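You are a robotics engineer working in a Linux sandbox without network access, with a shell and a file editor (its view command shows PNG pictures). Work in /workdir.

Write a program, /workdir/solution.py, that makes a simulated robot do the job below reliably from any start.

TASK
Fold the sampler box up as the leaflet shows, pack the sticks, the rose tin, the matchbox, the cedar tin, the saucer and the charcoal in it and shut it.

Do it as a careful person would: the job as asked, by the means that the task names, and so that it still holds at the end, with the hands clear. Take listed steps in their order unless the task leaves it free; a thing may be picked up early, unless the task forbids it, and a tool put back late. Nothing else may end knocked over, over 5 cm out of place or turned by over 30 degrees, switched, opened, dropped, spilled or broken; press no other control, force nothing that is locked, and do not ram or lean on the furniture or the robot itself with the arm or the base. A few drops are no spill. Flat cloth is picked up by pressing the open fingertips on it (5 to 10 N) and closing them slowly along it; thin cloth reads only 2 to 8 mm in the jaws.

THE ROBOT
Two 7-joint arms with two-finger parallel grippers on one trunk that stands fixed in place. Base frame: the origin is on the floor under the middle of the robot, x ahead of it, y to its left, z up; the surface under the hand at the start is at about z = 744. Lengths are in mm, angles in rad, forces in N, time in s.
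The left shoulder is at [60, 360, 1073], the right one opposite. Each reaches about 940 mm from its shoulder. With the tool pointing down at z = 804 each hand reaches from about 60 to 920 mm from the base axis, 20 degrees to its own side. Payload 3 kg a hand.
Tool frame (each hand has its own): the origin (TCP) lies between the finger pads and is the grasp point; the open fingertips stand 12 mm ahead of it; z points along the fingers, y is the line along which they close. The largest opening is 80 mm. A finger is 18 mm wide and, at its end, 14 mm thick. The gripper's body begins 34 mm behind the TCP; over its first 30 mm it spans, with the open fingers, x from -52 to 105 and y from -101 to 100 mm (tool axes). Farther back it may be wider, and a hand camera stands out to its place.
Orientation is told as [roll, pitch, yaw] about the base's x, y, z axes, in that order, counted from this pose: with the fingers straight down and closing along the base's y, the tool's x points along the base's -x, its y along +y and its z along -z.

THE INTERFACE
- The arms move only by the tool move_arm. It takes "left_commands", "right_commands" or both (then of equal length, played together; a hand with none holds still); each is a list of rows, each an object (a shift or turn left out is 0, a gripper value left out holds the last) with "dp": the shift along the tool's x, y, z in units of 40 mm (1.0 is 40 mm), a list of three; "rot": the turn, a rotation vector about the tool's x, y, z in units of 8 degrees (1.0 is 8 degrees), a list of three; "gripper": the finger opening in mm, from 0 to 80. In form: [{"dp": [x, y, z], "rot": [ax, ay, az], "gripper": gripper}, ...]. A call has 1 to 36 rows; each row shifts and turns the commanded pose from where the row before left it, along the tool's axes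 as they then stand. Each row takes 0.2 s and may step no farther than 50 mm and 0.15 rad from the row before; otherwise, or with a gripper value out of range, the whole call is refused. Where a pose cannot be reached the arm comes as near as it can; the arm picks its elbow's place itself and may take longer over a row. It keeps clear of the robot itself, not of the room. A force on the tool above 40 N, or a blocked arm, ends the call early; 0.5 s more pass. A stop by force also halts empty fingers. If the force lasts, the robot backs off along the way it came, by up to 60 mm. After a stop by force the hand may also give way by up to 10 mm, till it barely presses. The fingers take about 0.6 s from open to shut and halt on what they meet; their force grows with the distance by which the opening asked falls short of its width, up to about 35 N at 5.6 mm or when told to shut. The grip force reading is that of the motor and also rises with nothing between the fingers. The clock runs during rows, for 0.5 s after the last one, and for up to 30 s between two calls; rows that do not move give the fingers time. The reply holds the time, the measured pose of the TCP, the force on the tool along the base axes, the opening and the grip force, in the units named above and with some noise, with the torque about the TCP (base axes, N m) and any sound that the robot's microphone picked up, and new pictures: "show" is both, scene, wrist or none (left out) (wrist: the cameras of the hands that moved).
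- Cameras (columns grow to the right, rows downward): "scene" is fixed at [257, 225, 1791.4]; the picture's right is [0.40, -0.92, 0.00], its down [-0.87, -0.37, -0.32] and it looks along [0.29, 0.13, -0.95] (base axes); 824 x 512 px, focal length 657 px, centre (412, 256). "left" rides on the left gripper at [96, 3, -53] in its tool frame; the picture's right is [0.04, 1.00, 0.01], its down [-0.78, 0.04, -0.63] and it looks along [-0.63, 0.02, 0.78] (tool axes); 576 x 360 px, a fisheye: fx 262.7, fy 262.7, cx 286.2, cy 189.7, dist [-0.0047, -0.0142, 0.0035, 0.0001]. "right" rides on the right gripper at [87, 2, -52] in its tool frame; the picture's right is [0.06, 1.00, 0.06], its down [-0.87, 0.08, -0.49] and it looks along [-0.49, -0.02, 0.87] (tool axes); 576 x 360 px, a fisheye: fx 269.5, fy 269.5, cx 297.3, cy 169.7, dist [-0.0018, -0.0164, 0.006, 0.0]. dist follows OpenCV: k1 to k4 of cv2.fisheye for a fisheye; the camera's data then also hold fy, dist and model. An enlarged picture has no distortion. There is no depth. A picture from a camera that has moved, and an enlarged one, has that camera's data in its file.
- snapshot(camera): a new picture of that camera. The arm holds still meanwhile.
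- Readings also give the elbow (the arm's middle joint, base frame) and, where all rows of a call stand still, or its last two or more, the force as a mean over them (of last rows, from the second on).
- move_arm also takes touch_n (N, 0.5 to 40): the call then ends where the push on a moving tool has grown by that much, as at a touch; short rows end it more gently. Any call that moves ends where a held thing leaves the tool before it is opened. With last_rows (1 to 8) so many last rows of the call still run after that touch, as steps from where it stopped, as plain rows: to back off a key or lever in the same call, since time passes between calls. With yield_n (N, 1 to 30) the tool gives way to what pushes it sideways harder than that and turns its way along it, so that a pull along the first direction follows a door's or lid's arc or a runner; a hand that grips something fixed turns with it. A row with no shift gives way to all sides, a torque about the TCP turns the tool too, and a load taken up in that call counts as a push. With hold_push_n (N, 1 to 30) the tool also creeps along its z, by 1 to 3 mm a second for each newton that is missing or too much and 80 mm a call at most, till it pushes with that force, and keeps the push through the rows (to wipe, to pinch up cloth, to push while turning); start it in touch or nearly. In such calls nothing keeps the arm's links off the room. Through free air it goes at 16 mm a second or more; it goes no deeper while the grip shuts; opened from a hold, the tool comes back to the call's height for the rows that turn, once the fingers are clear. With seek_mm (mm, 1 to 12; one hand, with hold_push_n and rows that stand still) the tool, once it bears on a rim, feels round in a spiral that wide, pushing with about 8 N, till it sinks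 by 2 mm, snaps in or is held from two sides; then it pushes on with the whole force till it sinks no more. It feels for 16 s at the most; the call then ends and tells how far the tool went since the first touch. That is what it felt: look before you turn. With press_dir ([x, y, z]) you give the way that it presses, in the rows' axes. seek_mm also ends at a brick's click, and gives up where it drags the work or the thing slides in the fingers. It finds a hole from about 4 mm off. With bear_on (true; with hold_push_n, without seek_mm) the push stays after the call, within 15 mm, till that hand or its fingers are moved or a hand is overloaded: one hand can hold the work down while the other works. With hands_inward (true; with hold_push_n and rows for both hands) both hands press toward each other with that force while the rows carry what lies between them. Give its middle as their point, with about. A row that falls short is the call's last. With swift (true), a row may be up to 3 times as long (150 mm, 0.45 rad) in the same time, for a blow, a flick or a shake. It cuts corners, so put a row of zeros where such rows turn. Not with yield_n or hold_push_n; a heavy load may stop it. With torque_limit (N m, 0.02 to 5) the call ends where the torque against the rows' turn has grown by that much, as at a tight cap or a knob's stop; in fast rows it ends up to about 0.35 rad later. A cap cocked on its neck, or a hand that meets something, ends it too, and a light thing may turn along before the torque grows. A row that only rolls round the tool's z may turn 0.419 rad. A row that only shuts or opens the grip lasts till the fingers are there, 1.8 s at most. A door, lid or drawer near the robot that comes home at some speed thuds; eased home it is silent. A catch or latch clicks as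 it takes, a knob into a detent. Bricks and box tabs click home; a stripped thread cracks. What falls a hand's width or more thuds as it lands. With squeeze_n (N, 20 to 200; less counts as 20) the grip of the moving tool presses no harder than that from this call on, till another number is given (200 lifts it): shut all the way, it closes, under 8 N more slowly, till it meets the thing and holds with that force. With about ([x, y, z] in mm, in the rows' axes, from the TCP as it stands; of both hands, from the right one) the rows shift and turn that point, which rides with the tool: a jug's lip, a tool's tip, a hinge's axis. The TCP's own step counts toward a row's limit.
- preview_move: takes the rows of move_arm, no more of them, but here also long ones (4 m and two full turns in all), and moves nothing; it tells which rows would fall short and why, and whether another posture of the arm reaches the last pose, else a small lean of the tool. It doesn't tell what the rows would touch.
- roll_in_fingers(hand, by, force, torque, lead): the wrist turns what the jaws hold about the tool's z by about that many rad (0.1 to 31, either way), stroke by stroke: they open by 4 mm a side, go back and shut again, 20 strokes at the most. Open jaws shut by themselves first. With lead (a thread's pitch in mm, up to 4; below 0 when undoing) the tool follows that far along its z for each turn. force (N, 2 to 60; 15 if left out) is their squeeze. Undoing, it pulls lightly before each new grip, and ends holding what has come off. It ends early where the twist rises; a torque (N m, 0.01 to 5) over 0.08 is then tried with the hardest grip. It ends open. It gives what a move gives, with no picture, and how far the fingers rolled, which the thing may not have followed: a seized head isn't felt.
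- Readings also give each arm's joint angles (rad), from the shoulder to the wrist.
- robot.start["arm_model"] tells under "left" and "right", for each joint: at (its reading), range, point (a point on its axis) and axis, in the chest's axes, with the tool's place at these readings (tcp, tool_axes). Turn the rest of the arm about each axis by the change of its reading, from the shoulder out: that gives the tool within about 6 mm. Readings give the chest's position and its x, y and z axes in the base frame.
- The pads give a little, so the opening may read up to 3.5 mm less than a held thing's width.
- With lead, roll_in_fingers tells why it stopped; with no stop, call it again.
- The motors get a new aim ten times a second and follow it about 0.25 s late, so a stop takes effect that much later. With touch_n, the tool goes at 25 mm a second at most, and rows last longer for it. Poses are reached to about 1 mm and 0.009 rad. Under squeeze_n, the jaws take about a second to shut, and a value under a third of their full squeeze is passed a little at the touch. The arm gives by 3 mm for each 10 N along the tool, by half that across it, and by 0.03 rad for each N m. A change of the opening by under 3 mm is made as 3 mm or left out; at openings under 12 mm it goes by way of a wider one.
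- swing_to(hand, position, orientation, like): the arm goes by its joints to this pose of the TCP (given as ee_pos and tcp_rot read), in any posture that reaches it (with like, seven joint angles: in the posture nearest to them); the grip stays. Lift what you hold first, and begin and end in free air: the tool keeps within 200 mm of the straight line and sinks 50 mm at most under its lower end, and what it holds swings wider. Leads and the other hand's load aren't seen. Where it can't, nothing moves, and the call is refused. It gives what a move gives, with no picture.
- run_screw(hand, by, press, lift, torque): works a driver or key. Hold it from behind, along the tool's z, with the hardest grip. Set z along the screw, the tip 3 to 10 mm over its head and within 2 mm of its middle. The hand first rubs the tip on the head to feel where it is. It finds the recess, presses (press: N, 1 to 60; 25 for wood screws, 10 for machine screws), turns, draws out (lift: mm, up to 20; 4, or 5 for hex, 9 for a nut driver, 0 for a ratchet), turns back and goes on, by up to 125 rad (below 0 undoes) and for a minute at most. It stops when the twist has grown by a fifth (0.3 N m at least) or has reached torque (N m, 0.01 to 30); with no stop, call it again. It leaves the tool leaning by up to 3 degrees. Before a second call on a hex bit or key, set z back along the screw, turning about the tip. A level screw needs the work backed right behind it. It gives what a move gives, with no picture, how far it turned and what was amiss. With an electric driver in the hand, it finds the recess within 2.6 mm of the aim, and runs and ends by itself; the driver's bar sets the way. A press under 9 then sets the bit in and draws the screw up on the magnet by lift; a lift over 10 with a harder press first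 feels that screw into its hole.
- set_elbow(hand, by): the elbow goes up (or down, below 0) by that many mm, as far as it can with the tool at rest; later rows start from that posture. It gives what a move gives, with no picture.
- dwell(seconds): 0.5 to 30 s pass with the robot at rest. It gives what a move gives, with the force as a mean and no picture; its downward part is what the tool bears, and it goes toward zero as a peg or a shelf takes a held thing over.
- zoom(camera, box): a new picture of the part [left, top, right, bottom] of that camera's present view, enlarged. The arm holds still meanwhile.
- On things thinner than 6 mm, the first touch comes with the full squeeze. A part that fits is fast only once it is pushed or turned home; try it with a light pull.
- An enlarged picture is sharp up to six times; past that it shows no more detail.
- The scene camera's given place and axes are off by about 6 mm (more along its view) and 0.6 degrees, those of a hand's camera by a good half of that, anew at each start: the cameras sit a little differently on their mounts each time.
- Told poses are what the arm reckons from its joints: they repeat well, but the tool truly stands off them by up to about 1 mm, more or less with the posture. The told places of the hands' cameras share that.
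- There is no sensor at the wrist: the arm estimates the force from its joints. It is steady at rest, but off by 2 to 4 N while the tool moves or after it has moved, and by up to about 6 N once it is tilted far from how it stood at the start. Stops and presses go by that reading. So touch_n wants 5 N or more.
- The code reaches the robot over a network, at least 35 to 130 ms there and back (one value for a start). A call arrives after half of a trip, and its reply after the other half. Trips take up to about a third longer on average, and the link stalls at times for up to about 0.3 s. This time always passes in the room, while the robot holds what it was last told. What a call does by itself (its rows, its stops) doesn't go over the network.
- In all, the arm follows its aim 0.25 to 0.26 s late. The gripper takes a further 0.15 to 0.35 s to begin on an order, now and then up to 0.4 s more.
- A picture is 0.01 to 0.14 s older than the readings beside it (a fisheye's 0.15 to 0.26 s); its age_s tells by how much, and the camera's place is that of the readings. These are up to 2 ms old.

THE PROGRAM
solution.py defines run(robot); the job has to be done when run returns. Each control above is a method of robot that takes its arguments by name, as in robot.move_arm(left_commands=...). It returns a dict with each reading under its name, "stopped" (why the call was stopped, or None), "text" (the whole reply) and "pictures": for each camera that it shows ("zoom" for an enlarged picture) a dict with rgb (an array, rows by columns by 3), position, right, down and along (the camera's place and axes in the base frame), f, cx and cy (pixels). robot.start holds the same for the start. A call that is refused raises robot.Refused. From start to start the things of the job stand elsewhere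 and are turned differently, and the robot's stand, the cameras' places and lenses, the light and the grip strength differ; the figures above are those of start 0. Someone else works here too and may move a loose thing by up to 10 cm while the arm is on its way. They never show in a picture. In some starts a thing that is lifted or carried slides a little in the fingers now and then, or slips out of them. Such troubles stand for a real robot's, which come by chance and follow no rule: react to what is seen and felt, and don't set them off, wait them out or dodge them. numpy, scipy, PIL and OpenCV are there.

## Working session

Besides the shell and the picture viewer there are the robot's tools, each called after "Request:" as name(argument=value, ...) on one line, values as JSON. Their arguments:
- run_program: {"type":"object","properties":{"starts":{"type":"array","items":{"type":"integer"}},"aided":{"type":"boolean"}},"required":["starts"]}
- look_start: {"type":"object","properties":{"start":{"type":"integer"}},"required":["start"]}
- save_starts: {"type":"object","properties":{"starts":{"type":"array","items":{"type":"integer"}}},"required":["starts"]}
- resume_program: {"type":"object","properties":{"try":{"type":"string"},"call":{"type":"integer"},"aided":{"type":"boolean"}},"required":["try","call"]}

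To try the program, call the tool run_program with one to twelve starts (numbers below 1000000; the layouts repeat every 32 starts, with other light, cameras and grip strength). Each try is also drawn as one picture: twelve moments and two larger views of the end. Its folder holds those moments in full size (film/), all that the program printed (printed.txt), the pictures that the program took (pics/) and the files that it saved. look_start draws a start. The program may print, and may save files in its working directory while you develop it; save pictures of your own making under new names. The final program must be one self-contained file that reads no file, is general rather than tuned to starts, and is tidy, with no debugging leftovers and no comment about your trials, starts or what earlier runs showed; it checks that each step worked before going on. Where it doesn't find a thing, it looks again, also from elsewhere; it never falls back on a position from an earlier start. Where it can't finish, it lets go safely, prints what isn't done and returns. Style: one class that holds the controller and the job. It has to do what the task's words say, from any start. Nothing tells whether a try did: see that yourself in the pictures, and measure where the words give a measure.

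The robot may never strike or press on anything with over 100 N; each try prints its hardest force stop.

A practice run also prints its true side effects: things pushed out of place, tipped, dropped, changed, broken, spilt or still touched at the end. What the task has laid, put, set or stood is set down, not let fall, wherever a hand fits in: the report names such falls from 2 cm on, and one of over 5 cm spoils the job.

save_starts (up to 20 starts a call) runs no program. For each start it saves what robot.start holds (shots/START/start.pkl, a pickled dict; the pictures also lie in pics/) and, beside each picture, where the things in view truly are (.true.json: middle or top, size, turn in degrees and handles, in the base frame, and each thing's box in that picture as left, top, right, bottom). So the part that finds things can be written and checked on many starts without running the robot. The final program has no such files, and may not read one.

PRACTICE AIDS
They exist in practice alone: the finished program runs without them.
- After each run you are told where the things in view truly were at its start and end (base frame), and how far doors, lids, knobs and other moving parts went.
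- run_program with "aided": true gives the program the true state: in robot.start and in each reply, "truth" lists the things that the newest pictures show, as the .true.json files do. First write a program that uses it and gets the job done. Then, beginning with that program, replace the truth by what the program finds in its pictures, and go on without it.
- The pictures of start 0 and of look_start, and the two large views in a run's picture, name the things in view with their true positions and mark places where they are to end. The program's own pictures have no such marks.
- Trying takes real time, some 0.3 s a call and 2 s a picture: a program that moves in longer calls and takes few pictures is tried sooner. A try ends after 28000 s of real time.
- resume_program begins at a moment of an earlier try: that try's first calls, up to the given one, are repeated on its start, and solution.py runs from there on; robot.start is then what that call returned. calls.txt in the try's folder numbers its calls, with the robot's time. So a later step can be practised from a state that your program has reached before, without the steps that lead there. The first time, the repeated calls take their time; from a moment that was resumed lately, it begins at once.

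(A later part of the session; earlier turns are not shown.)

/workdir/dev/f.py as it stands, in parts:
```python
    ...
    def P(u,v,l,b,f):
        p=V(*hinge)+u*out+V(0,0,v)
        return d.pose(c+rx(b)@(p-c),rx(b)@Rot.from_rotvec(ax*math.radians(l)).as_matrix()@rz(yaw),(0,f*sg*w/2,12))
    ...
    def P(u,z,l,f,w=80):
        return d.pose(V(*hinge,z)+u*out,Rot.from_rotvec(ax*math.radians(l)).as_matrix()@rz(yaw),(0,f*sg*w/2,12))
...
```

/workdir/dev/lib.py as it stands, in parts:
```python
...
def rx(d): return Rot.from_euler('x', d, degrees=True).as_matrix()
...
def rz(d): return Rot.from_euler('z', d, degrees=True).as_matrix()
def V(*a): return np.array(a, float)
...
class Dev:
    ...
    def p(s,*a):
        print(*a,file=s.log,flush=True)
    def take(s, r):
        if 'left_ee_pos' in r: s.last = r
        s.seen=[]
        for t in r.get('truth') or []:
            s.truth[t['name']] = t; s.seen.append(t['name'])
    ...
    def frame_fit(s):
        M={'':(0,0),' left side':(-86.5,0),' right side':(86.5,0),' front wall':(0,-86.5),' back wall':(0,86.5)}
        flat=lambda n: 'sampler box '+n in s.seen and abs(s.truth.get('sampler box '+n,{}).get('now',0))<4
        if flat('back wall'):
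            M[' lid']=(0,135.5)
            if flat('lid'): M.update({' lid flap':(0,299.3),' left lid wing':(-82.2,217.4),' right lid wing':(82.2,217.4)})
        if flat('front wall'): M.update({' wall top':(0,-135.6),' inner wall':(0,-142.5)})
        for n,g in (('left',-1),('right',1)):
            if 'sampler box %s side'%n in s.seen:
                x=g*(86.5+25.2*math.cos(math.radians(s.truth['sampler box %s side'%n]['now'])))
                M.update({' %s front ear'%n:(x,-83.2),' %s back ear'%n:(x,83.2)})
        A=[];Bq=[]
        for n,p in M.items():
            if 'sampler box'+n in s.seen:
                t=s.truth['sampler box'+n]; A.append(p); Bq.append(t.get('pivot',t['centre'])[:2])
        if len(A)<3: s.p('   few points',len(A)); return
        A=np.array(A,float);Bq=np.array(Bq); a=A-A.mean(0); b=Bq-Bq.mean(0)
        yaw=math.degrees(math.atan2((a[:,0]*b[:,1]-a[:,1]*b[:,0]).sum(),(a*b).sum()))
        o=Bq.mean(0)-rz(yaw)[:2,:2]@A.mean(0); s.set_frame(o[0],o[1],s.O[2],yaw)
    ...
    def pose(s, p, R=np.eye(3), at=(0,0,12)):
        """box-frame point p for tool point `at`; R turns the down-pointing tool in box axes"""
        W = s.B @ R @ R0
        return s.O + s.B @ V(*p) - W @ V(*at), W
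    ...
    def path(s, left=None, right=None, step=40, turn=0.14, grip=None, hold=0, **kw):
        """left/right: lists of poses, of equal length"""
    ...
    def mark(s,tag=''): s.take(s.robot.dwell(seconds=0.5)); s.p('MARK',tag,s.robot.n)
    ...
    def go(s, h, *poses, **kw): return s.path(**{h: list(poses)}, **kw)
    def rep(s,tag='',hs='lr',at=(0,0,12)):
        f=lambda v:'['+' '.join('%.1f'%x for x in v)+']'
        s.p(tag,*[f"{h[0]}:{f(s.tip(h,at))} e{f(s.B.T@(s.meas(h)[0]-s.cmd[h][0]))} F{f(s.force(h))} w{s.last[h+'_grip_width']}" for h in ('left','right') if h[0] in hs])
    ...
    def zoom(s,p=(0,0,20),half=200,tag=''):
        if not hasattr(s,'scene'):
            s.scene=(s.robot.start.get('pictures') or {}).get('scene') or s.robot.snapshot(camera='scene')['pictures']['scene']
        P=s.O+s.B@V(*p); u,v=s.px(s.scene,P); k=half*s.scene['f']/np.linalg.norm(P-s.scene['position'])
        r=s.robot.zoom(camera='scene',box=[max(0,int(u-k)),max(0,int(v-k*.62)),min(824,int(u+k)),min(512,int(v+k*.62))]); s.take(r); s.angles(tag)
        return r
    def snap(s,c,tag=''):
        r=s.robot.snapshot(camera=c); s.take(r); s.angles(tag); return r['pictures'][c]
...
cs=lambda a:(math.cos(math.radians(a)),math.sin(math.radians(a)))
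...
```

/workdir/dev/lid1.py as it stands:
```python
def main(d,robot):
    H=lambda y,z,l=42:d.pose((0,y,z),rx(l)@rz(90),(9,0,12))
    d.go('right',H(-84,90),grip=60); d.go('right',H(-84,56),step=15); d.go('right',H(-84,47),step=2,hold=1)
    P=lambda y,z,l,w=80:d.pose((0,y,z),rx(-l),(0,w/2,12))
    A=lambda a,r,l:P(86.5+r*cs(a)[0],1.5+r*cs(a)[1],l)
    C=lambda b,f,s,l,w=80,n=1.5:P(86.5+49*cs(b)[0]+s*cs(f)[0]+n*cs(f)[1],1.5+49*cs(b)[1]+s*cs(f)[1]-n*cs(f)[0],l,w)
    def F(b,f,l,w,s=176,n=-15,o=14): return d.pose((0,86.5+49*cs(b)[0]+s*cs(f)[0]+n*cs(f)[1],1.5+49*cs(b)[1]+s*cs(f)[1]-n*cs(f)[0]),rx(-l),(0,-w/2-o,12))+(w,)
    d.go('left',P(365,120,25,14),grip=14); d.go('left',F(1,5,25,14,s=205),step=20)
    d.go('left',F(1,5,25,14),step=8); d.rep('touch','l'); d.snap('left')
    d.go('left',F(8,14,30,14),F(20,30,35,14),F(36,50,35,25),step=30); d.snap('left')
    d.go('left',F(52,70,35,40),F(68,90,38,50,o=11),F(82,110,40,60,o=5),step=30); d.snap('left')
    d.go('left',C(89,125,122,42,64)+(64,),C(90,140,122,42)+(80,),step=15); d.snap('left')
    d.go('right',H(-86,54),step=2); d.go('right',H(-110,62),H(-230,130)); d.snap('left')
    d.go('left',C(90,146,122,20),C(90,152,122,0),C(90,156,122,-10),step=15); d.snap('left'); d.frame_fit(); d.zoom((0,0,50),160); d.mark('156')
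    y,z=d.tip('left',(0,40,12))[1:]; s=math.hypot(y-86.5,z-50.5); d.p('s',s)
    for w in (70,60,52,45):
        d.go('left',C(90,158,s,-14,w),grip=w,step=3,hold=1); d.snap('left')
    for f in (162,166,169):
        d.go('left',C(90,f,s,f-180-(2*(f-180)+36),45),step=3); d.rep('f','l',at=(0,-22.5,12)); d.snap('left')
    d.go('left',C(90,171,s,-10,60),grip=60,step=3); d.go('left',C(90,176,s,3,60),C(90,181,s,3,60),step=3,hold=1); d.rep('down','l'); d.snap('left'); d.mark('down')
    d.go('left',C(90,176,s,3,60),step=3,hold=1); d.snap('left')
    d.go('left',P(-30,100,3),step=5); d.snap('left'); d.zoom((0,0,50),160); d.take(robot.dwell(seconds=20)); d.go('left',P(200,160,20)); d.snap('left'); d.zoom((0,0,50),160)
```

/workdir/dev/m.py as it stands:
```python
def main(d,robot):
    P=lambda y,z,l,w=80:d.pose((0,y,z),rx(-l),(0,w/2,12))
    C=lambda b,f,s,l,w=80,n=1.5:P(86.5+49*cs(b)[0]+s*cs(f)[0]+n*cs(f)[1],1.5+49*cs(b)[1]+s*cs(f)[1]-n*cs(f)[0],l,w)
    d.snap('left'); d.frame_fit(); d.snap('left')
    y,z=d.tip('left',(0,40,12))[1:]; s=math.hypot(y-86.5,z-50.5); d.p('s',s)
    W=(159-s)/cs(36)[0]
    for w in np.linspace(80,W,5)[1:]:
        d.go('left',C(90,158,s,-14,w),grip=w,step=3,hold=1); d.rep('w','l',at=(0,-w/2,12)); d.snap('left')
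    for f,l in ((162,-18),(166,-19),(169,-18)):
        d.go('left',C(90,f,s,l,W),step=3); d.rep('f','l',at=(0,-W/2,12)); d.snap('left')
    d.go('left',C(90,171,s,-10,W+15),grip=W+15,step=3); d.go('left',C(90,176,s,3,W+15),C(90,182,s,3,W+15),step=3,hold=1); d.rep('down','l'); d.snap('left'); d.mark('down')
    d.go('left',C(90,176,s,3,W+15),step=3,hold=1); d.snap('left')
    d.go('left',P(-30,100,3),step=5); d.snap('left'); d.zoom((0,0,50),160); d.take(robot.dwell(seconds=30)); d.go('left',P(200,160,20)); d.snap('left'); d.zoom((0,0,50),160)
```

View /workdir/out/a.png

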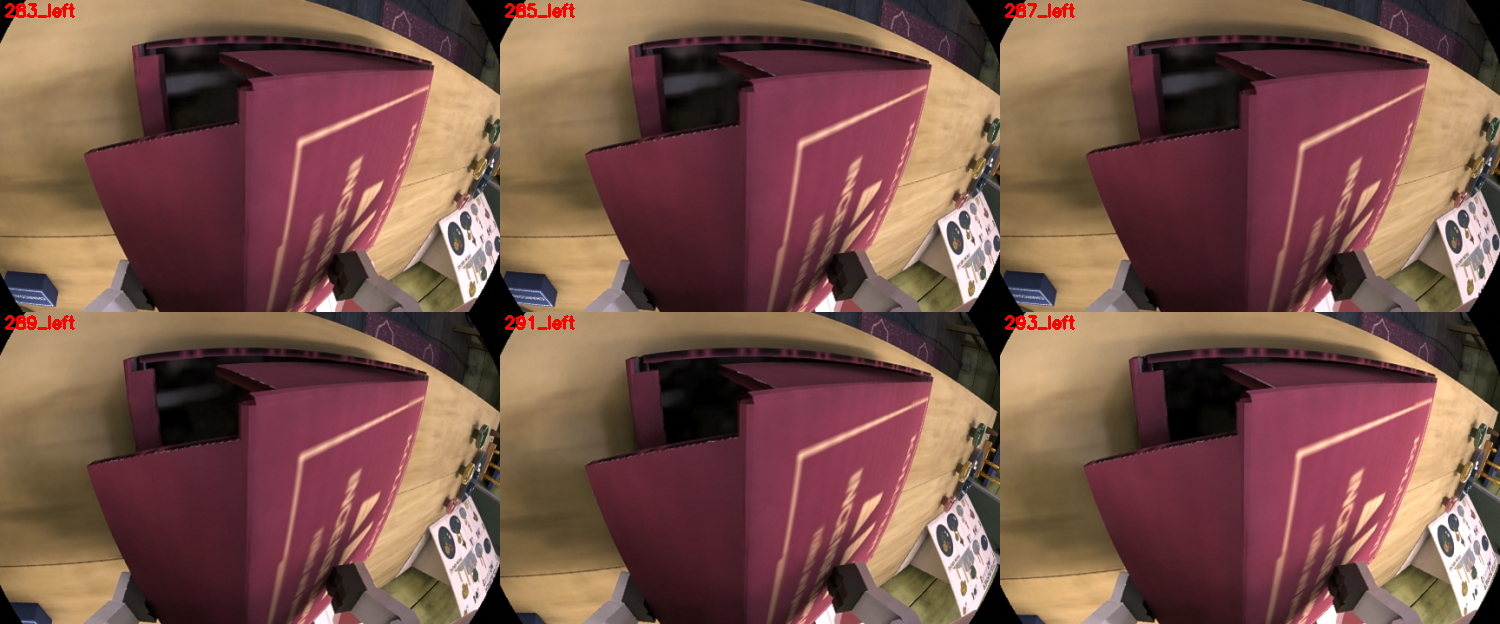

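```bash
cd /workdir && python3 - <<'EOF'
s=open('dev/lib.py').read()
s=s.replace("if len(A)<3: s.p('   few points',len(A)); return","if len(A)<3:\n            if A: s.O=V(*(np.mean(Bq,0)-s.B[:2,:2]@np.mean(A,0)),s.O[2])\n            return")
open('dev/lib.py','w').write(s)
EOF
dev/mk dev/m.py 057_start19 231
```

```text
(no output)
```

Request:
resume_program(try="057_start19", call=231, aided=true)

```text
start 19: the program ran to its end; ended at 324 s after 32 calls; force stops 0; side effects: sampler lid is still touched; picture: runs/059_start19/film.png
truly, at the start (base frame, mm): sampler box middle [532.0, -71.0, 739.0], turned -15.0 degrees; sticks middle [502.0, -563.0, 748.0], turned -30.0 degrees; sampler box inside top [532.0, -69.0, 741.0], turned -15.0 degrees; rose tin middle [621.0, -540.0, 749.0], turned 9.0 degrees; matchbox middle [433.0, -312.0, 746.0], turned 71.0 degrees; cedar tin middle [674.0, -407.0, 749.0], turned 176.0 degrees; saucer middle [564.0, -416.0, 746.0], turned -179.0 degrees; charcoal middle [598.0, -337.0, 748.0], turned -97.0 degrees; sampler box left side middle [424.0, -41.0, 739.0], turned to 0.0 degrees (shut 90.0, open 0.0); sampler box left back ear middle [454.0, 65.0, 739.0], turned to 0.0 degrees (shut 90.0, open 0.0); sampler box back wall middle [561.0, 37.0, 739.0], turned to -0.0 degrees (shut 90.0, open 0.0); sampler box left front ear middle [395.0, -150.0, 739.0], turned to -0.0 degrees (shut 90.0, open 0.0); sampler box front wall middle [502.0, -178.0, 739.0], turned to -0.0 degrees (shut 90.0, open 0.0); sampler box right side middle [639.0, -100.0, 739.0], turned to 0.0 degrees (shut 90.0, open 0.0); sampler box right back ear middle [668.0, 7.0, 739.0], turned to 0.0 degrees (shut 90.0, open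 0.0); sampler box wall top middle [495.0, -205.0, 739.0], turned to -0.0 degrees (shut 90.0, open 0.0)
truly, at the end (base frame, mm): sampler box middle [494.0, 42.0, 739.0], turned 0.0 degrees; sticks middle [502.0, -563.0, 748.0], turned -30.0 degrees; sampler box inside top [494.0, 43.0, 741.0], turned 0.0 degrees; rose tin middle [621.0, -540.0, 749.0], turned 9.0 degrees; matchbox middle [433.0, -312.0, 746.0], turned 71.0 degrees; cedar tin middle [674.0, -407.0, 749.0], turned 176.0 degrees; saucer middle [564.0, -416.0, 746.0], turned -179.0 degrees; charcoal middle [598.0, -337.0, 748.0], turned -97.0 degrees; sampler box lid flap middle [494.0, 92.0, 945.0], turned to 40.9 degrees (shut 90.0, open 0.0); sampler box lid middle [494.0, 133.0, 857.0], turned to 53.4 degrees (shut 90.0, open 0.0); sampler box right lid wing middle [576.0, 114.0, 854.0], turned to 90.8 degrees (shut 90.0, open 0.0); sampler box left lid wing middle [412.0, 114.0, 854.0], turned to 90.0 degrees (shut 90.0, open 0.0); sampler box back wall middle [494.0, 143.0, 759.0], turned to 53.7 degrees (shut 90.0, open 0.0); sampler box right back ear middle [553.0, 127.0, 764.0], turned to 86.6 degrees (shut 90.0, open 0.0); sampler box left back ear middle [434.0, 127.0, 764.0], turned to 86.6 degrees (shut 90.0, open 0.0); sampler box right side middle [581.0, 42.0, 764.0], turned to 89.0 degrees (shut 90.0, open 0.0)
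truly, parts that move: sampler box left side turns from 90 (shut) to 0 (open) degrees: 0 at the start, 0 to 89 on the way, 89 at the end; sampler box left back ear turns from 90 (shut) to 0 (open) degrees: 0 at the start, 0 to 86.6 on the way, 86.6 at the end; sampler box back wall turns from 90 (shut) to 0 (open) degrees: -0 at the start, -0 to 53.7 on the way, 53.7 at the end; sampler box left front ear turns from 90 (shut) to 0 (open) degrees: -0 at the start, -0 to 89.6 on the way, 89.6 at the end; sampler box front wall turns from 90 (shut) to 0 (open) degrees: -0 at the start, -0 to 89.5 on the way, 89.5 at the end; sampler box right side turns from 90 (shut) to 0 (open) degrees: 0 at the start, 0 to 89.1 on the way, 89 at the end; sampler box right back ear turns from 90 (shut) to 0 (open) degrees: 0 at the start, 0 to 86.6 on the way, 86.6 at the end; sampler box wall top turns from 90 (shut) to 0 (open) degrees: -0 at the start, -0 to 82.9 on the way, 82.9 at the end
```

```bash
cd /workdir && P=6 W=500 HIDE="FW|IW|WT|LFE|RFE|LS|RS" dev/s 3 | tail -40
```

```text
runs/059_start19
   >>  FLAP=60 LID=63 LW=90 RW=91 box[ 0.3 16.   1. ] yaw0.0 tilt0
   >>  FLAP=60 LID=63 LW=90 RW=91 box[ 0.3 -0.3  1. ] yaw0.0 tilt0
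s 112.02126392608142
w l:[0.9 -88.9 78.4] e[1.0 -0.2 3.2] F[-1.5 0.5 6.1] w76.3
   >>  FLAP=66 LID=66 LW=90 RW=91 box[-0.7 -1.3  1. ] yaw0.0 tilt0
w l:[1.0 -82.9 82.0] e[1.0 0.2 6.0] F[1.6 1.7 9.8] w73.4
   >>  FLAP=72 LID=64 LW=90 RW=91 box[-0.7 -1.3  1. ] yaw0.0 tilt0
   stopped: stopped in row 2 (left hand): the held thing left the tool; the commanded pose is now the measured one
   stopped: stopped in row 1 (left hand): the held thing left the tool; the commanded pose is now the measured one
w l:[0.2 -78.1 78.3] e[0.1 0.3 -0.1] F[0.1 0.7 -0.4] w63.7
   >>  FLAP=70 LID=70 LW=90 RW=91 box[-0.6 12.7  1. ] yaw0.0 tilt0
w l:[-0.3 -73.6 80.3] e[-0.2 -0.5 0.5] F[-0.1 -0.3 -1.3] w57.6
   >>  FLAP=69 LID=71 LW=90 RW=91 box[-1.6 15.7  1. ] yaw0.0 tilt0
f l:[-0.5 -74.8 68.8] e[-0.5 0.1 0.1] F[-0.6 0.8 0.8] w57.6
   >>  FLAP=66 LID=74 LW=90 RW=91 box[-1.6 18.7  1. ] yaw1.0 tilt0
f l:[0.1 -76.0 60.3] e[0.0 0.8 0.2] F[-0.3 -0.1 0.6] w57.6
   >>  FLAP=61 LID=78 LW=90 RW=91 box[-1.5 20.7  1. ] yaw1.0 tilt0
f l:[-0.6 -78.1 55.6] e[-0.7 0.3 0.2] F[0.1 1.4 -0.5] w58.0
   >>  FLAP=56 LID=80 LW=90 RW=91 box[-1.6 19.7  1. ] yaw0.0 tilt0
down l:[0.6 -62.2 56.6] e[0.6 -0.4 6.6] F[-1.8 2.4 11.7] w73.1
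   >>  FLAP=8 LID=88 LW=90 RW=91 box[-0.6 18.7  1. ] yaw1.0 tilt0
MARK down 253
   >>  FLAP=28 LID=86 LW=90 RW=91 box[-1.6 18.7  1. ] yaw1.0 tilt0
   >>  FLAP=28 LID=76 LW=90 RW=91 box[-1.6 17.7  1. ] yaw0.0 tilt0
   >>  FLAP=28 LID=76 LW=90 RW=91 box[-1.6 17.7  1. ] yaw0.0 tilt0
   >>  BW=54 FLAP=41 LBE=87 LID=53 LW=90 RBE=87 RW=91 box[ -1.  115.7   1. ] yaw0.0 tilt0
   >>  BW=54 FLAP=41 LBE=87 LID=53 LW=90 RBE=87 RW=91 box[ -1.  115.7   1. ] yaw0.0 tilt0
```

```bash
cd /workdir && python3 - <<'EOF'
s=open('dev/lid1.py').read()
a=s.index("    d.go('right',H(-86,54)")
s=s[:a]+'''    def G(f,s=70,back=88):
        y,z=86.5+s*cs(f)[0]+1.5*cs(f)[1],50.5+s*cs(f)[1]-1.5*cs(f)[0]
        return d.pose((0,y,z),rx(-math.degrees(math.acos((back-y)/80))),(0,-40,12))
    d.go('left',C(90,140,60,41),C(90,140,5,40),step=15); d.snap('left'); d.go('left',G(142,72,93),step=8); d.snap('left'); d.zoom((0,0,50),160); d.mark('slid')
    U=lambda y,z,l=42:d.pose((0,y,z),rx(l)@rz(90),(-9,0,12))
    d.go('right',H(-86,54),step=2); d.go('right',H(-110,60),U(-135,90)); d.snap('left')
    d.go('left',G(150,72,90),G(159,71,88),step=8); d.snap('left'); d.snap('right')
    d.go('right',U(-100,90),U(-84,80),U(-71,76),step=5,hold=1); d.rep('in'); d.snap('left'); d.snap('right'); d.zoom((0,0,50),160)
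    for f,y,z in ((163,-72,67),(167,-73.5,66),(171,-77,66)):
        d.path(left=[G(f)],right=[U(y,z)],step=3); d.rep('f'); d.snap('left')
    d.go('right',U(-120,80),U(-200,150)); d.snap('left')
    d.go('left',G(176,70,92),G(183,70,94),step=2,hold=1); d.rep('down','l'); d.snap('left'); d.mark('down')
    d.go('left',G(172,70,96),step=3,hold=1); d.snap('left')
    d.go('left',P(130,120,25),step=10); d.snap('left'); d.take(robot.dwell(seconds=30)); d.go('left',P(200,160,20)); d.snap('left'); d.zoom((0,0,50),160)
'''
open('dev/m.py','w').write(s); open('dev/lid2.py','w').write(s)
EOF
dev/mk dev/m.py 054_start19 210
```

```text
(no output)
```

Request:
resume_program(try="054_start19", call=210, aided=true)

```text
start 19: the program ran to its end; ended at 322 s after 49 calls; force stops 0; side effects: none; picture: runs/060_start19/film.png
truly, at the start (base frame, mm): sampler box middle [532.0, -71.0, 739.0], turned -15.0 degrees; sticks middle [502.0, -563.0, 748.0], turned -30.0 degrees; sampler box inside top [532.0, -69.0, 741.0], turned -15.0 degrees; rose tin middle [621.0, -540.0, 749.0], turned 9.0 degrees; matchbox middle [433.0, -312.0, 746.0], turned 71.0 degrees; cedar tin middle [674.0, -407.0, 749.0], turned 176.0 degrees; saucer middle [564.0, -416.0, 746.0], turned -179.0 degrees; charcoal middle [598.0, -337.0, 748.0], turned -97.0 degrees; sampler box left side middle [424.0, -41.0, 739.0], turned to 0.0 degrees (shut 90.0, open 0.0); sampler box left back ear middle [454.0, 65.0, 739.0], turned to 0.0 degrees (shut 90.0, open 0.0); sampler box back wall middle [561.0, 37.0, 739.0], turned to -0.0 degrees (shut 90.0, open 0.0); sampler box left front ear middle [395.0, -150.0, 739.0], turned to -0.0 degrees (shut 90.0, open 0.0); sampler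 box front wall middle [502.0, -178.0, 739.0], turned to -0.0 degrees (shut 90.0, open 0.0); sampler box right side middle [639.0, -100.0, 739.0], turned to 0.0 degrees (shut 90.0, open 0.0); sampler box right back ear middle [668.0, 7.0, 739.0], turned to 0.0 degrees (shut 90.0, open 0.0); sampler box wall top middle [495.0, -205.0, 739.0], turned to -0.0 degrees (shut 90.0, open 0.0)
truly, at the end (base frame, mm): sampler box middle [497.0, -83.0, 739.0], turned 0.0 degrees; sticks middle [502.0, -563.0, 748.0], turned -30.0 degrees; rose tin middle [621.0, -540.0, 749.0], turned 9.0 degrees; matchbox middle [433.0, -312.0, 746.0], turned 71.0 degrees; saucer middle [564.0, -416.0, 746.0], turned -179.0 degrees; charcoal middle [598.0, -337.0, 748.0], turned -97.0 degrees; sampler box lid middle [496.0, 19.0, 858.0], turned to 49.8 degrees (shut 90.0, open 0.0); sampler box lid flap middle [497.0, -13.0, 949.0], turned to 43.1 degrees (shut 90.0, open 0.0); sampler box left lid wing middle [415.0, -1.0, 857.0], turned to 90.1 degrees (shut 90.0, open 0.0); sampler box right lid wing middle [578.0, 0.0, 857.0], turned to 90.9 degrees (shut 90.0, open 0.0); sampler box wall top middle [498.0, -166.0, 789.0], turned to 83.4 degrees (shut 90.0, open 0.0); sampler box front wall middle [498.0, -170.0, 764.0], turned to 89.4 degrees (shut 90.0, open 0.0); sampler box inner wall middle [498.0, -162.0, 765.0], turned to 95.8 degrees (shut 90.0, open 0.0); sampler box left front ear middle [440.0, -167.0, 764.0], turned to 89.6 degrees (shut 90.0, open 0.0); sampler box back wall middle [496.0, 19.0, 758.0], turned to 51.3 degrees (shut 90.0, open 0.0); sampler box left back ear middle [437.0, 2.0, 764.0], turned to 86.3 degrees (shut 90.0, open 0.0)
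truly, parts that move: sampler box left side turns from 90 (shut) to 0 (open) degrees: 0 at the start, 0 to 89 on the way, 89 at the end; sampler box left back ear turns from 90 (shut) to 0 (open) degrees: 0 at the start, 0 to 90.1 on the way, 86.3 at the end; sampler box back wall turns from 90 (shut) to 0 (open) degrees: -0 at the start, -0 to 90.5 on the way, 51.3 at the end; sampler box left front ear turns from 90 (shut) to 0 (open) degrees: -0 at the start, -0 to 89.6 on the way, 89.6 at the end; sampler box front wall turns from 90 (shut) to 0 (open) degrees: -0 at the start, -0 to 89.8 on the way, 89.4 at the end; sampler box right side turns from 90 (shut) to 0 (open) degrees: 0 at the start, 0 to 89 on the way, 88.9 at the end; sampler box right back ear turns from 90 (shut) to 0 (open) degrees: 0 at the start, 0 to 90.1 on the way, 86.3 at the end; sampler box wall top turns from 90 (shut) to 0 (open) degrees: -0 at the start, -0 to 83.4 on the way, 83.4 at the end
```

```bash
cd /workdir && P=20 W=360 HIDE="FW|IW|WT|LFE|RFE|LS|RS|LW|RW" dev/s 5 | tail -40
```

```text
runs/060_start19
touch l:[0.4 328.3 24.8] e[0.4 -0.2 1.1] F[-0.8 2.5 -2.4] w14.4
   >>  FLAP=67 LID=3 box[-0.4  0.6  1. ] yaw0.0 tilt0
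   >>  FLAP=64 LID=18 box[-0.4  0.6  1. ] yaw0.0 tilt0
   >>  FLAP=74 LID=31 box[-0.4  0.6  1. ] yaw0.0 tilt0
   >>  FLAP=56 LID=49 box[-0.4  0.6  3. ] yaw0.0 tilt1
   >>  BW=90 LBE=90 LID=48 RBE=90 box[0.6 0.6 1. ] yaw0.0 tilt0
   >>  BW=90 LBE=90 LID=50 RBE=90 box[0.6 0.6 1. ] yaw0.0 tilt0
   >>  BW=90 FLAP=55 LBE=90 LID=50 RBE=90 box[0.6 0.6 1. ] yaw0.0 tilt0
MARK slid 230
   >>  BW=90 FLAP=55 LBE=90 LID=50 RBE=90 box[ 0.6 -1.4  1. ] yaw0.0 tilt0
   >>  BW=90 FLAP=55 LBE=90 LID=66 RBE=90 box[-0.4 -3.4  1. ] yaw0.0 tilt0
   >>  BW=90 FLAP=55 LBE=90 LID=66 RBE=90 box[-0.4 -3.4  1. ] yaw0.0 tilt0
in l:[0.5 56.0 58.6] e[0.5 1.7 2.8] F[-0.5 3.2 2.7] w79.9 r:[0.4 -79.6 68.0] e[0.4 -1.9 -2.0] F[3.3 -3.6 -1.0] w60.5
   >>  BW=90 FLAP=92 LBE=90 LID=64 RBE=90 box[-0.4 -3.4  1. ] yaw0.0 tilt0
   >>  BW=90 FLAP=92 LBE=90 LID=64 RBE=90 box[-0.4 -3.4  1. ] yaw0.0 tilt0
   >>  BW=90 FLAP=92 LBE=90 LID=64 RBE=90 box[-0.4 -3.4  1. ] yaw0.0 tilt0
f l:[0.8 54.1 55.7] e[0.8 0.3 4.3] F[-2.6 2.9 8.8] w79.9 r:[0.5 -81.1 58.8] e[0.6 -2.4 -2.2] F[2.8 -3.2 -3.2] w60.5
   >>  BW=90 FLAP=93 LBE=90 LID=67 RBE=90 box[ 0.6 -3.4  1. ] yaw0.0 tilt0
f l:[1.3 54.5 56.1] e[1.3 1.4 8.1] F[-4.2 5.8 15.3] w79.9 r:[0.6 -82.6 58.2] e[0.6 -2.4 -1.8] F[4.3 -3.1 -3.4] w60.5
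   >>  BW=90 FLAP=91 LBE=90 LID=67 RBE=90 box[ 0.6 -3.4  1. ] yaw0.0 tilt0
f l:[1.4 54.1 55.1] e[1.4 1.6 11.0] F[-7.5 8.7 22.2] w79.9 r:[0.6 -87.4 56.4] e[0.6 -3.7 -3.5] F[6.4 -3.5 -9.6] w60.5
   >>  BW=90 FLAP=84 LBE=90 LID=69 RBE=90 box[ 0.6 -3.4  1. ] yaw0.0 tilt0
   >>  BW=90 FLAP=43 LBE=90 LID=80 RBE=90 box[ 0.6 -3.4  1. ] yaw0.0 tilt0
down l:[1.1 55.1 44.1] e[1.0 0.1 5.7] F[-2.2 1.3 8.7] w79.9
   >>  BW=90 LBE=90 LID=87 RBE=90 box[ 0.6 -5.4  1. ] yaw0.0 tilt0
MARK down 251
   >>  BW=90 FLAP=43 LBE=90 LID=81 RBE=90 box[ 0.6 -5.4  1. ] yaw0.0 tilt0
   >>  BW=58 FLAP=43 LBE=87 LID=55 RBE=87 box[  0.4 -20.4   1. ] yaw0.0 tilt0
   >>  BW=51 FLAP=43 LBE=86 LID=50 RBE=86 box[  0.4 -20.4   1. ] yaw0.0 tilt0
   >>  BW=51 FLAP=43 LBE=86 LID=50 RBE=86 box[  0.4 -20.4   1. ] yaw0.0 tilt0
```

View /workdir/out/a.png

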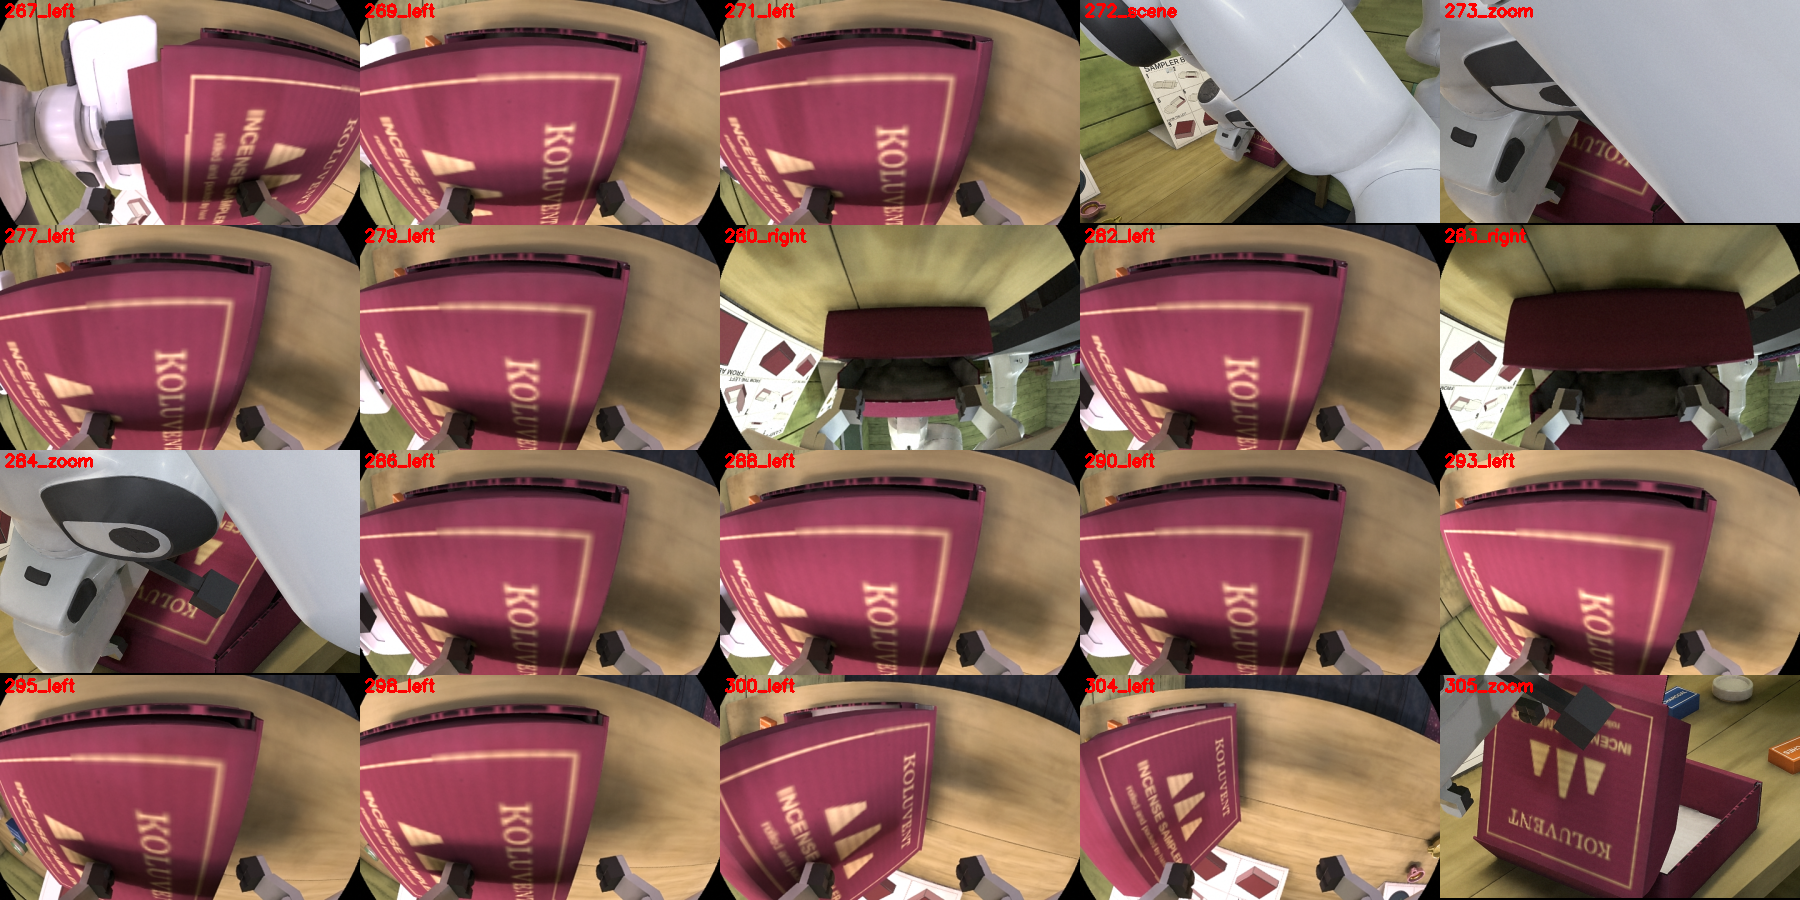

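```bash
cd /workdir && cat > dev/m.py <<'EOF'
def main(d,robot):
    H=lambda y,z,l=42:d.pose((0,y,z),rx(l)@rz(90),(9,0,12))
    P=lambda y,z,l,w=80:d.pose((0,y,z),rx(-l),(0,w/2,12))
    def G(f,s=70,back=88):
        y,z=86.5+s*cs(f)[0],50.5+s*cs(f)[1]
        return d.pose((0,y,z),rx(-math.degrees(math.acos((back-y)/80))),(0,-40,12))
    U=lambda y,z,l=42:d.pose((0,y,z),rx(l)@rz(90),(-9,0,12))
    K=lambda f,a,o=0,r=20:U(86.5+163.8*cs(f)[0]+r*cs(f+a)[0]+o*cs(f+a)[1],50.5+163.8*cs(f)[1]+r*cs(f+a)[1]-o*cs(f+a)[0])
    d.go('right',H(-86,54),step=2); d.go('right',H(-110,60),U(-140,90))
    d.go('left',G(150,72,90),G(159,71,87),step=8); d.snap('left'); d.go('right',U(-125,120),K(159,56,20)); d.snap('right')
    d.go('right',K(159,56,2),K(159,80),K(159,107,-3),step=5,hold=1); d.rep('in'); d.snap('left'); d.snap('right')
    for f,g in ((163,163),(167,167),(173,167)):
        d.path(left=[G(f,70,87)],right=[K(g,107-2*(f-g),-3)],step=3); d.rep('f'); d.snap('left')
    d.go('right',U(-120,80),U(-200,150)); d.snap('left'); d.mark('in')
    d.go('left',G(176,70,90),G(185,70,92),step=2,hold=1); d.rep('down','l'); d.snap('left'); d.mark('down')
    d.go('left',G(172,70,96),step=3,hold=1); d.snap('left')
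    d.go('left',P(130,120,25),step=10); d.snap('left'); d.take(robot.dwell(seconds=30)); d.go('left',P(200,160,20)); d.snap('left'); d.take(robot.dwell(seconds=30)); d.zoom((0,0,50),160)
EOF
cp dev/m.py dev/lid3.py; dev/mk dev/m.py 060_start19 230
```

```text
(no output)
```

Request:
resume_program(try="060_start19", call=230, aided=true)

```text
start 19: the program ran to its end; ended at 355 s after 31 calls; force stops 0; side effects: none; picture: runs/061_start19/film.png
truly, at the start (base frame, mm): sampler box middle [532.0, -71.0, 739.0], turned -15.0 degrees; sticks middle [502.0, -563.0, 748.0], turned -30.0 degrees; sampler box inside top [532.0, -69.0, 741.0], turned -15.0 degrees; rose tin middle [621.0, -540.0, 749.0], turned 9.0 degrees; matchbox middle [433.0, -312.0, 746.0], turned 71.0 degrees; cedar tin middle [674.0, -407.0, 749.0], turned 176.0 degrees; saucer middle [564.0, -416.0, 746.0], turned -179.0 degrees; charcoal middle [598.0, -337.0, 748.0], turned -97.0 degrees; sampler box left side middle [424.0, -41.0, 739.0], turned to 0.0 degrees (shut 90.0, open 0.0); sampler box left back ear middle [454.0, 65.0, 739.0], turned to 0.0 degrees (shut 90.0, open 0.0); sampler box back wall middle [561.0, 37.0, 739.0], turned to -0.0 degrees (shut 90.0, open 0.0); sampler box left front ear middle [395.0, -150.0, 739.0], turned to -0.0 degrees (shut 90.0, open 0.0); sampler box front wall middle [502.0, -178.0, 739.0], turned to -0.0 degrees (shut 90.0, open 0.0); sampler box right side middle [639.0, -100.0, 739.0], turned to 0.0 degrees (shut 90.0, open 0.0); sampler box right back ear middle [668.0, 7.0, 739.0], turned to 0.0 degrees (shut 90.0, open 0.0); sampler box wall top middle [495.0, -205.0, 739.0], turned to -0.0 degrees (shut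 90.0, open 0.0)
truly, at the end (base frame, mm): sampler box middle [496.0, -64.0, 739.0], turned 0.0 degrees; sticks middle [502.0, -563.0, 748.0], turned -30.0 degrees; rose tin middle [621.0, -540.0, 749.0], turned 9.0 degrees; matchbox middle [433.0, -312.0, 746.0], turned 71.0 degrees; cedar tin middle [674.0, -407.0, 749.0], turned 176.0 degrees; saucer middle [564.0, -416.0, 746.0], turned -179.0 degrees; charcoal middle [598.0, -337.0, 748.0], turned -97.0 degrees; sampler box wall top middle [496.0, -148.0, 789.0], turned to 83.4 degrees (shut 90.0, open 0.0); sampler box front wall middle [496.0, -151.0, 764.0], turned to 89.5 degrees (shut 90.0, open 0.0); sampler box back wall middle [495.0, 23.0, 764.0], turned to 87.6 degrees (shut 90.0, open 0.0); sampler box inner wall middle [496.0, -144.0, 765.0], turned to 95.8 degrees (shut 90.0, open 0.0); sampler box lid flap middle [496.0, -140.0, 762.0], turned to 85.0 degrees (shut 90.0, open 0.0); sampler box left front ear middle [439.0, -148.0, 764.0], turned to 89.6 degrees (shut 90.0, open 0.0); sampler box left back ear middle [436.0, 18.0, 764.0], turned to 89.6 degrees (shut 90.0, open 0.0); sampler box lid middle [495.0, -57.0, 785.0], turned to 94.7 degrees (shut 90.0, open 0.0); sampler box right lid wing middle [578.0, -59.0, 766.0], turned to 89.9 degrees (shut 90.0, open 0.0)
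truly, parts that move: sampler box left side turns from 90 (shut) to 0 (open) degrees: 0 at the start, 0 to 89.6 on the way, 89.6 at the end; sampler box left back ear turns from 90 (shut) to 0 (open) degrees: 0 at the start, 0 to 90.2 on the way, 89.6 at the end; sampler box back wall turns from 90 (shut) to 0 (open) degrees: -0 at the start, -0 to 90.5 on the way, 87.6 at the end; sampler box left front ear turns from 90 (shut) to 0 (open) degrees: -0 at the start, -0 to 89.6 on the way, 89.6 at the end; sampler box front wall turns from 90 (shut) to 0 (open) degrees: -0 at the start, -0 to 89.8 on the way, 89.5 at the end; sampler box right side turns from 90 (shut) to 0 (open) degrees: 0 at the start, 0 to 89.6 on the way, 89.6 at the end; sampler box right back ear turns from 90 (shut) to 0 (open) degrees: 0 at the start, 0 to 90.2 on the way, 89.6 at the end; sampler box wall top turns from 90 (shut) to 0 (open) degrees: -0 at the start, -0 to 83.4 on the way, 83.4 at the end
```

```bash
cd /workdir && P=15 W=360 HIDE="FW|IW|WT|LFE|RFE|LS|RS|LW|RW" dev/s 5 | tail -40
```

```text
runs/061_start19
   >>  BW=90 FLAP=55 LBE=90 LID=68 RBE=90 box[-1.4 -5.4  1. ] yaw0.0 tilt0
   >>  BW=90 FLAP=55 LBE=90 LID=67 RBE=90 box[-1.5 -7.4  1. ] yaw0.0 tilt0
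in l:[1.3 55.9 54.4] e[1.2 2.3 0.5] F[1.2 3.7 -1.7] w79.9 r:[0.6 -73.9 81.9] e[0.6 -2.3 -1.1] F[2.0 -3.4 1.7] w60.5
   >>  BW=85 FLAP=106 LBE=89 LID=74 RBE=89 box[-1.4 -1.4  1. ] yaw0.0 tilt0
   >>  BW=85 FLAP=106 LBE=89 LID=74 RBE=89 box[-1.4 -1.4  1. ] yaw0.0 tilt0
f l:[0.7 54.7 52.1] e[0.7 1.5 2.6] F[0.3 3.8 4.0] w79.9 r:[0.4 -75.2 71.9] e[0.4 -1.3 -0.5] F[1.7 -2.9 1.2] w60.5
   >>  BW=86 FLAP=108 LBE=89 LID=76 RBE=89 box[-1.4 -2.4  1. ] yaw0.0 tilt0
f l:[0.8 53.4 47.6] e[0.7 0.8 1.8] F[1.5 2.6 2.6] w79.9 r:[0.3 -77.5 60.8] e[0.3 -2.1 -0.8] F[3.3 -2.2 1.5] w60.5
   >>  BW=86 FLAP=109 LBE=89 LID=80 RBE=89 box[-1.4 -2.4  1. ] yaw0.0 tilt0
f l:[0.5 54.1 41.3] e[0.5 2.1 1.7] F[-0.7 2.8 2.7] w79.9 r:[-0.0 -81.7 60.7] e[-0.0 -2.1 -0.4] F[3.6 -3.8 2.3] w60.5
   >>  BW=87 FLAP=91 LBE=89 LID=86 RBE=89 box[-1.4 -0.4  1. ] yaw1.0 tilt0
   >>  BW=87 FLAP=91 LBE=89 LID=87 RBE=89 box[-1.4 -2.4  1. ] yaw1.0 tilt0
MARK in 248
down l:[1.0 54.5 34.6] e[1.0 0.2 3.7] F[-0.8 -0.1 7.1] w79.9
   >>  BW=88 LBE=90 LID=94 RBE=90 box[-1.4 -2.4  1. ] yaw0.0 tilt0
MARK down 251
   >>  BW=88 LBE=90 LID=95 RBE=90 box[-0.4 -1.4  1. ] yaw0.0 tilt0
   >>  BW=88 LBE=90 LID=95 RBE=90 box[-0.4 -1.4  1. ] yaw0.0 tilt0
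   >>  BW=88 FLAP=85 LBE=90 RBE=90 box[-0.4 -1.4  1. ] yaw0.0 tilt0
   >>  BW=88 FLAP=85 LBE=90 LID=95 RBE=90 box[-0.4 -1.4  1. ] yaw0.0 tilt0
```

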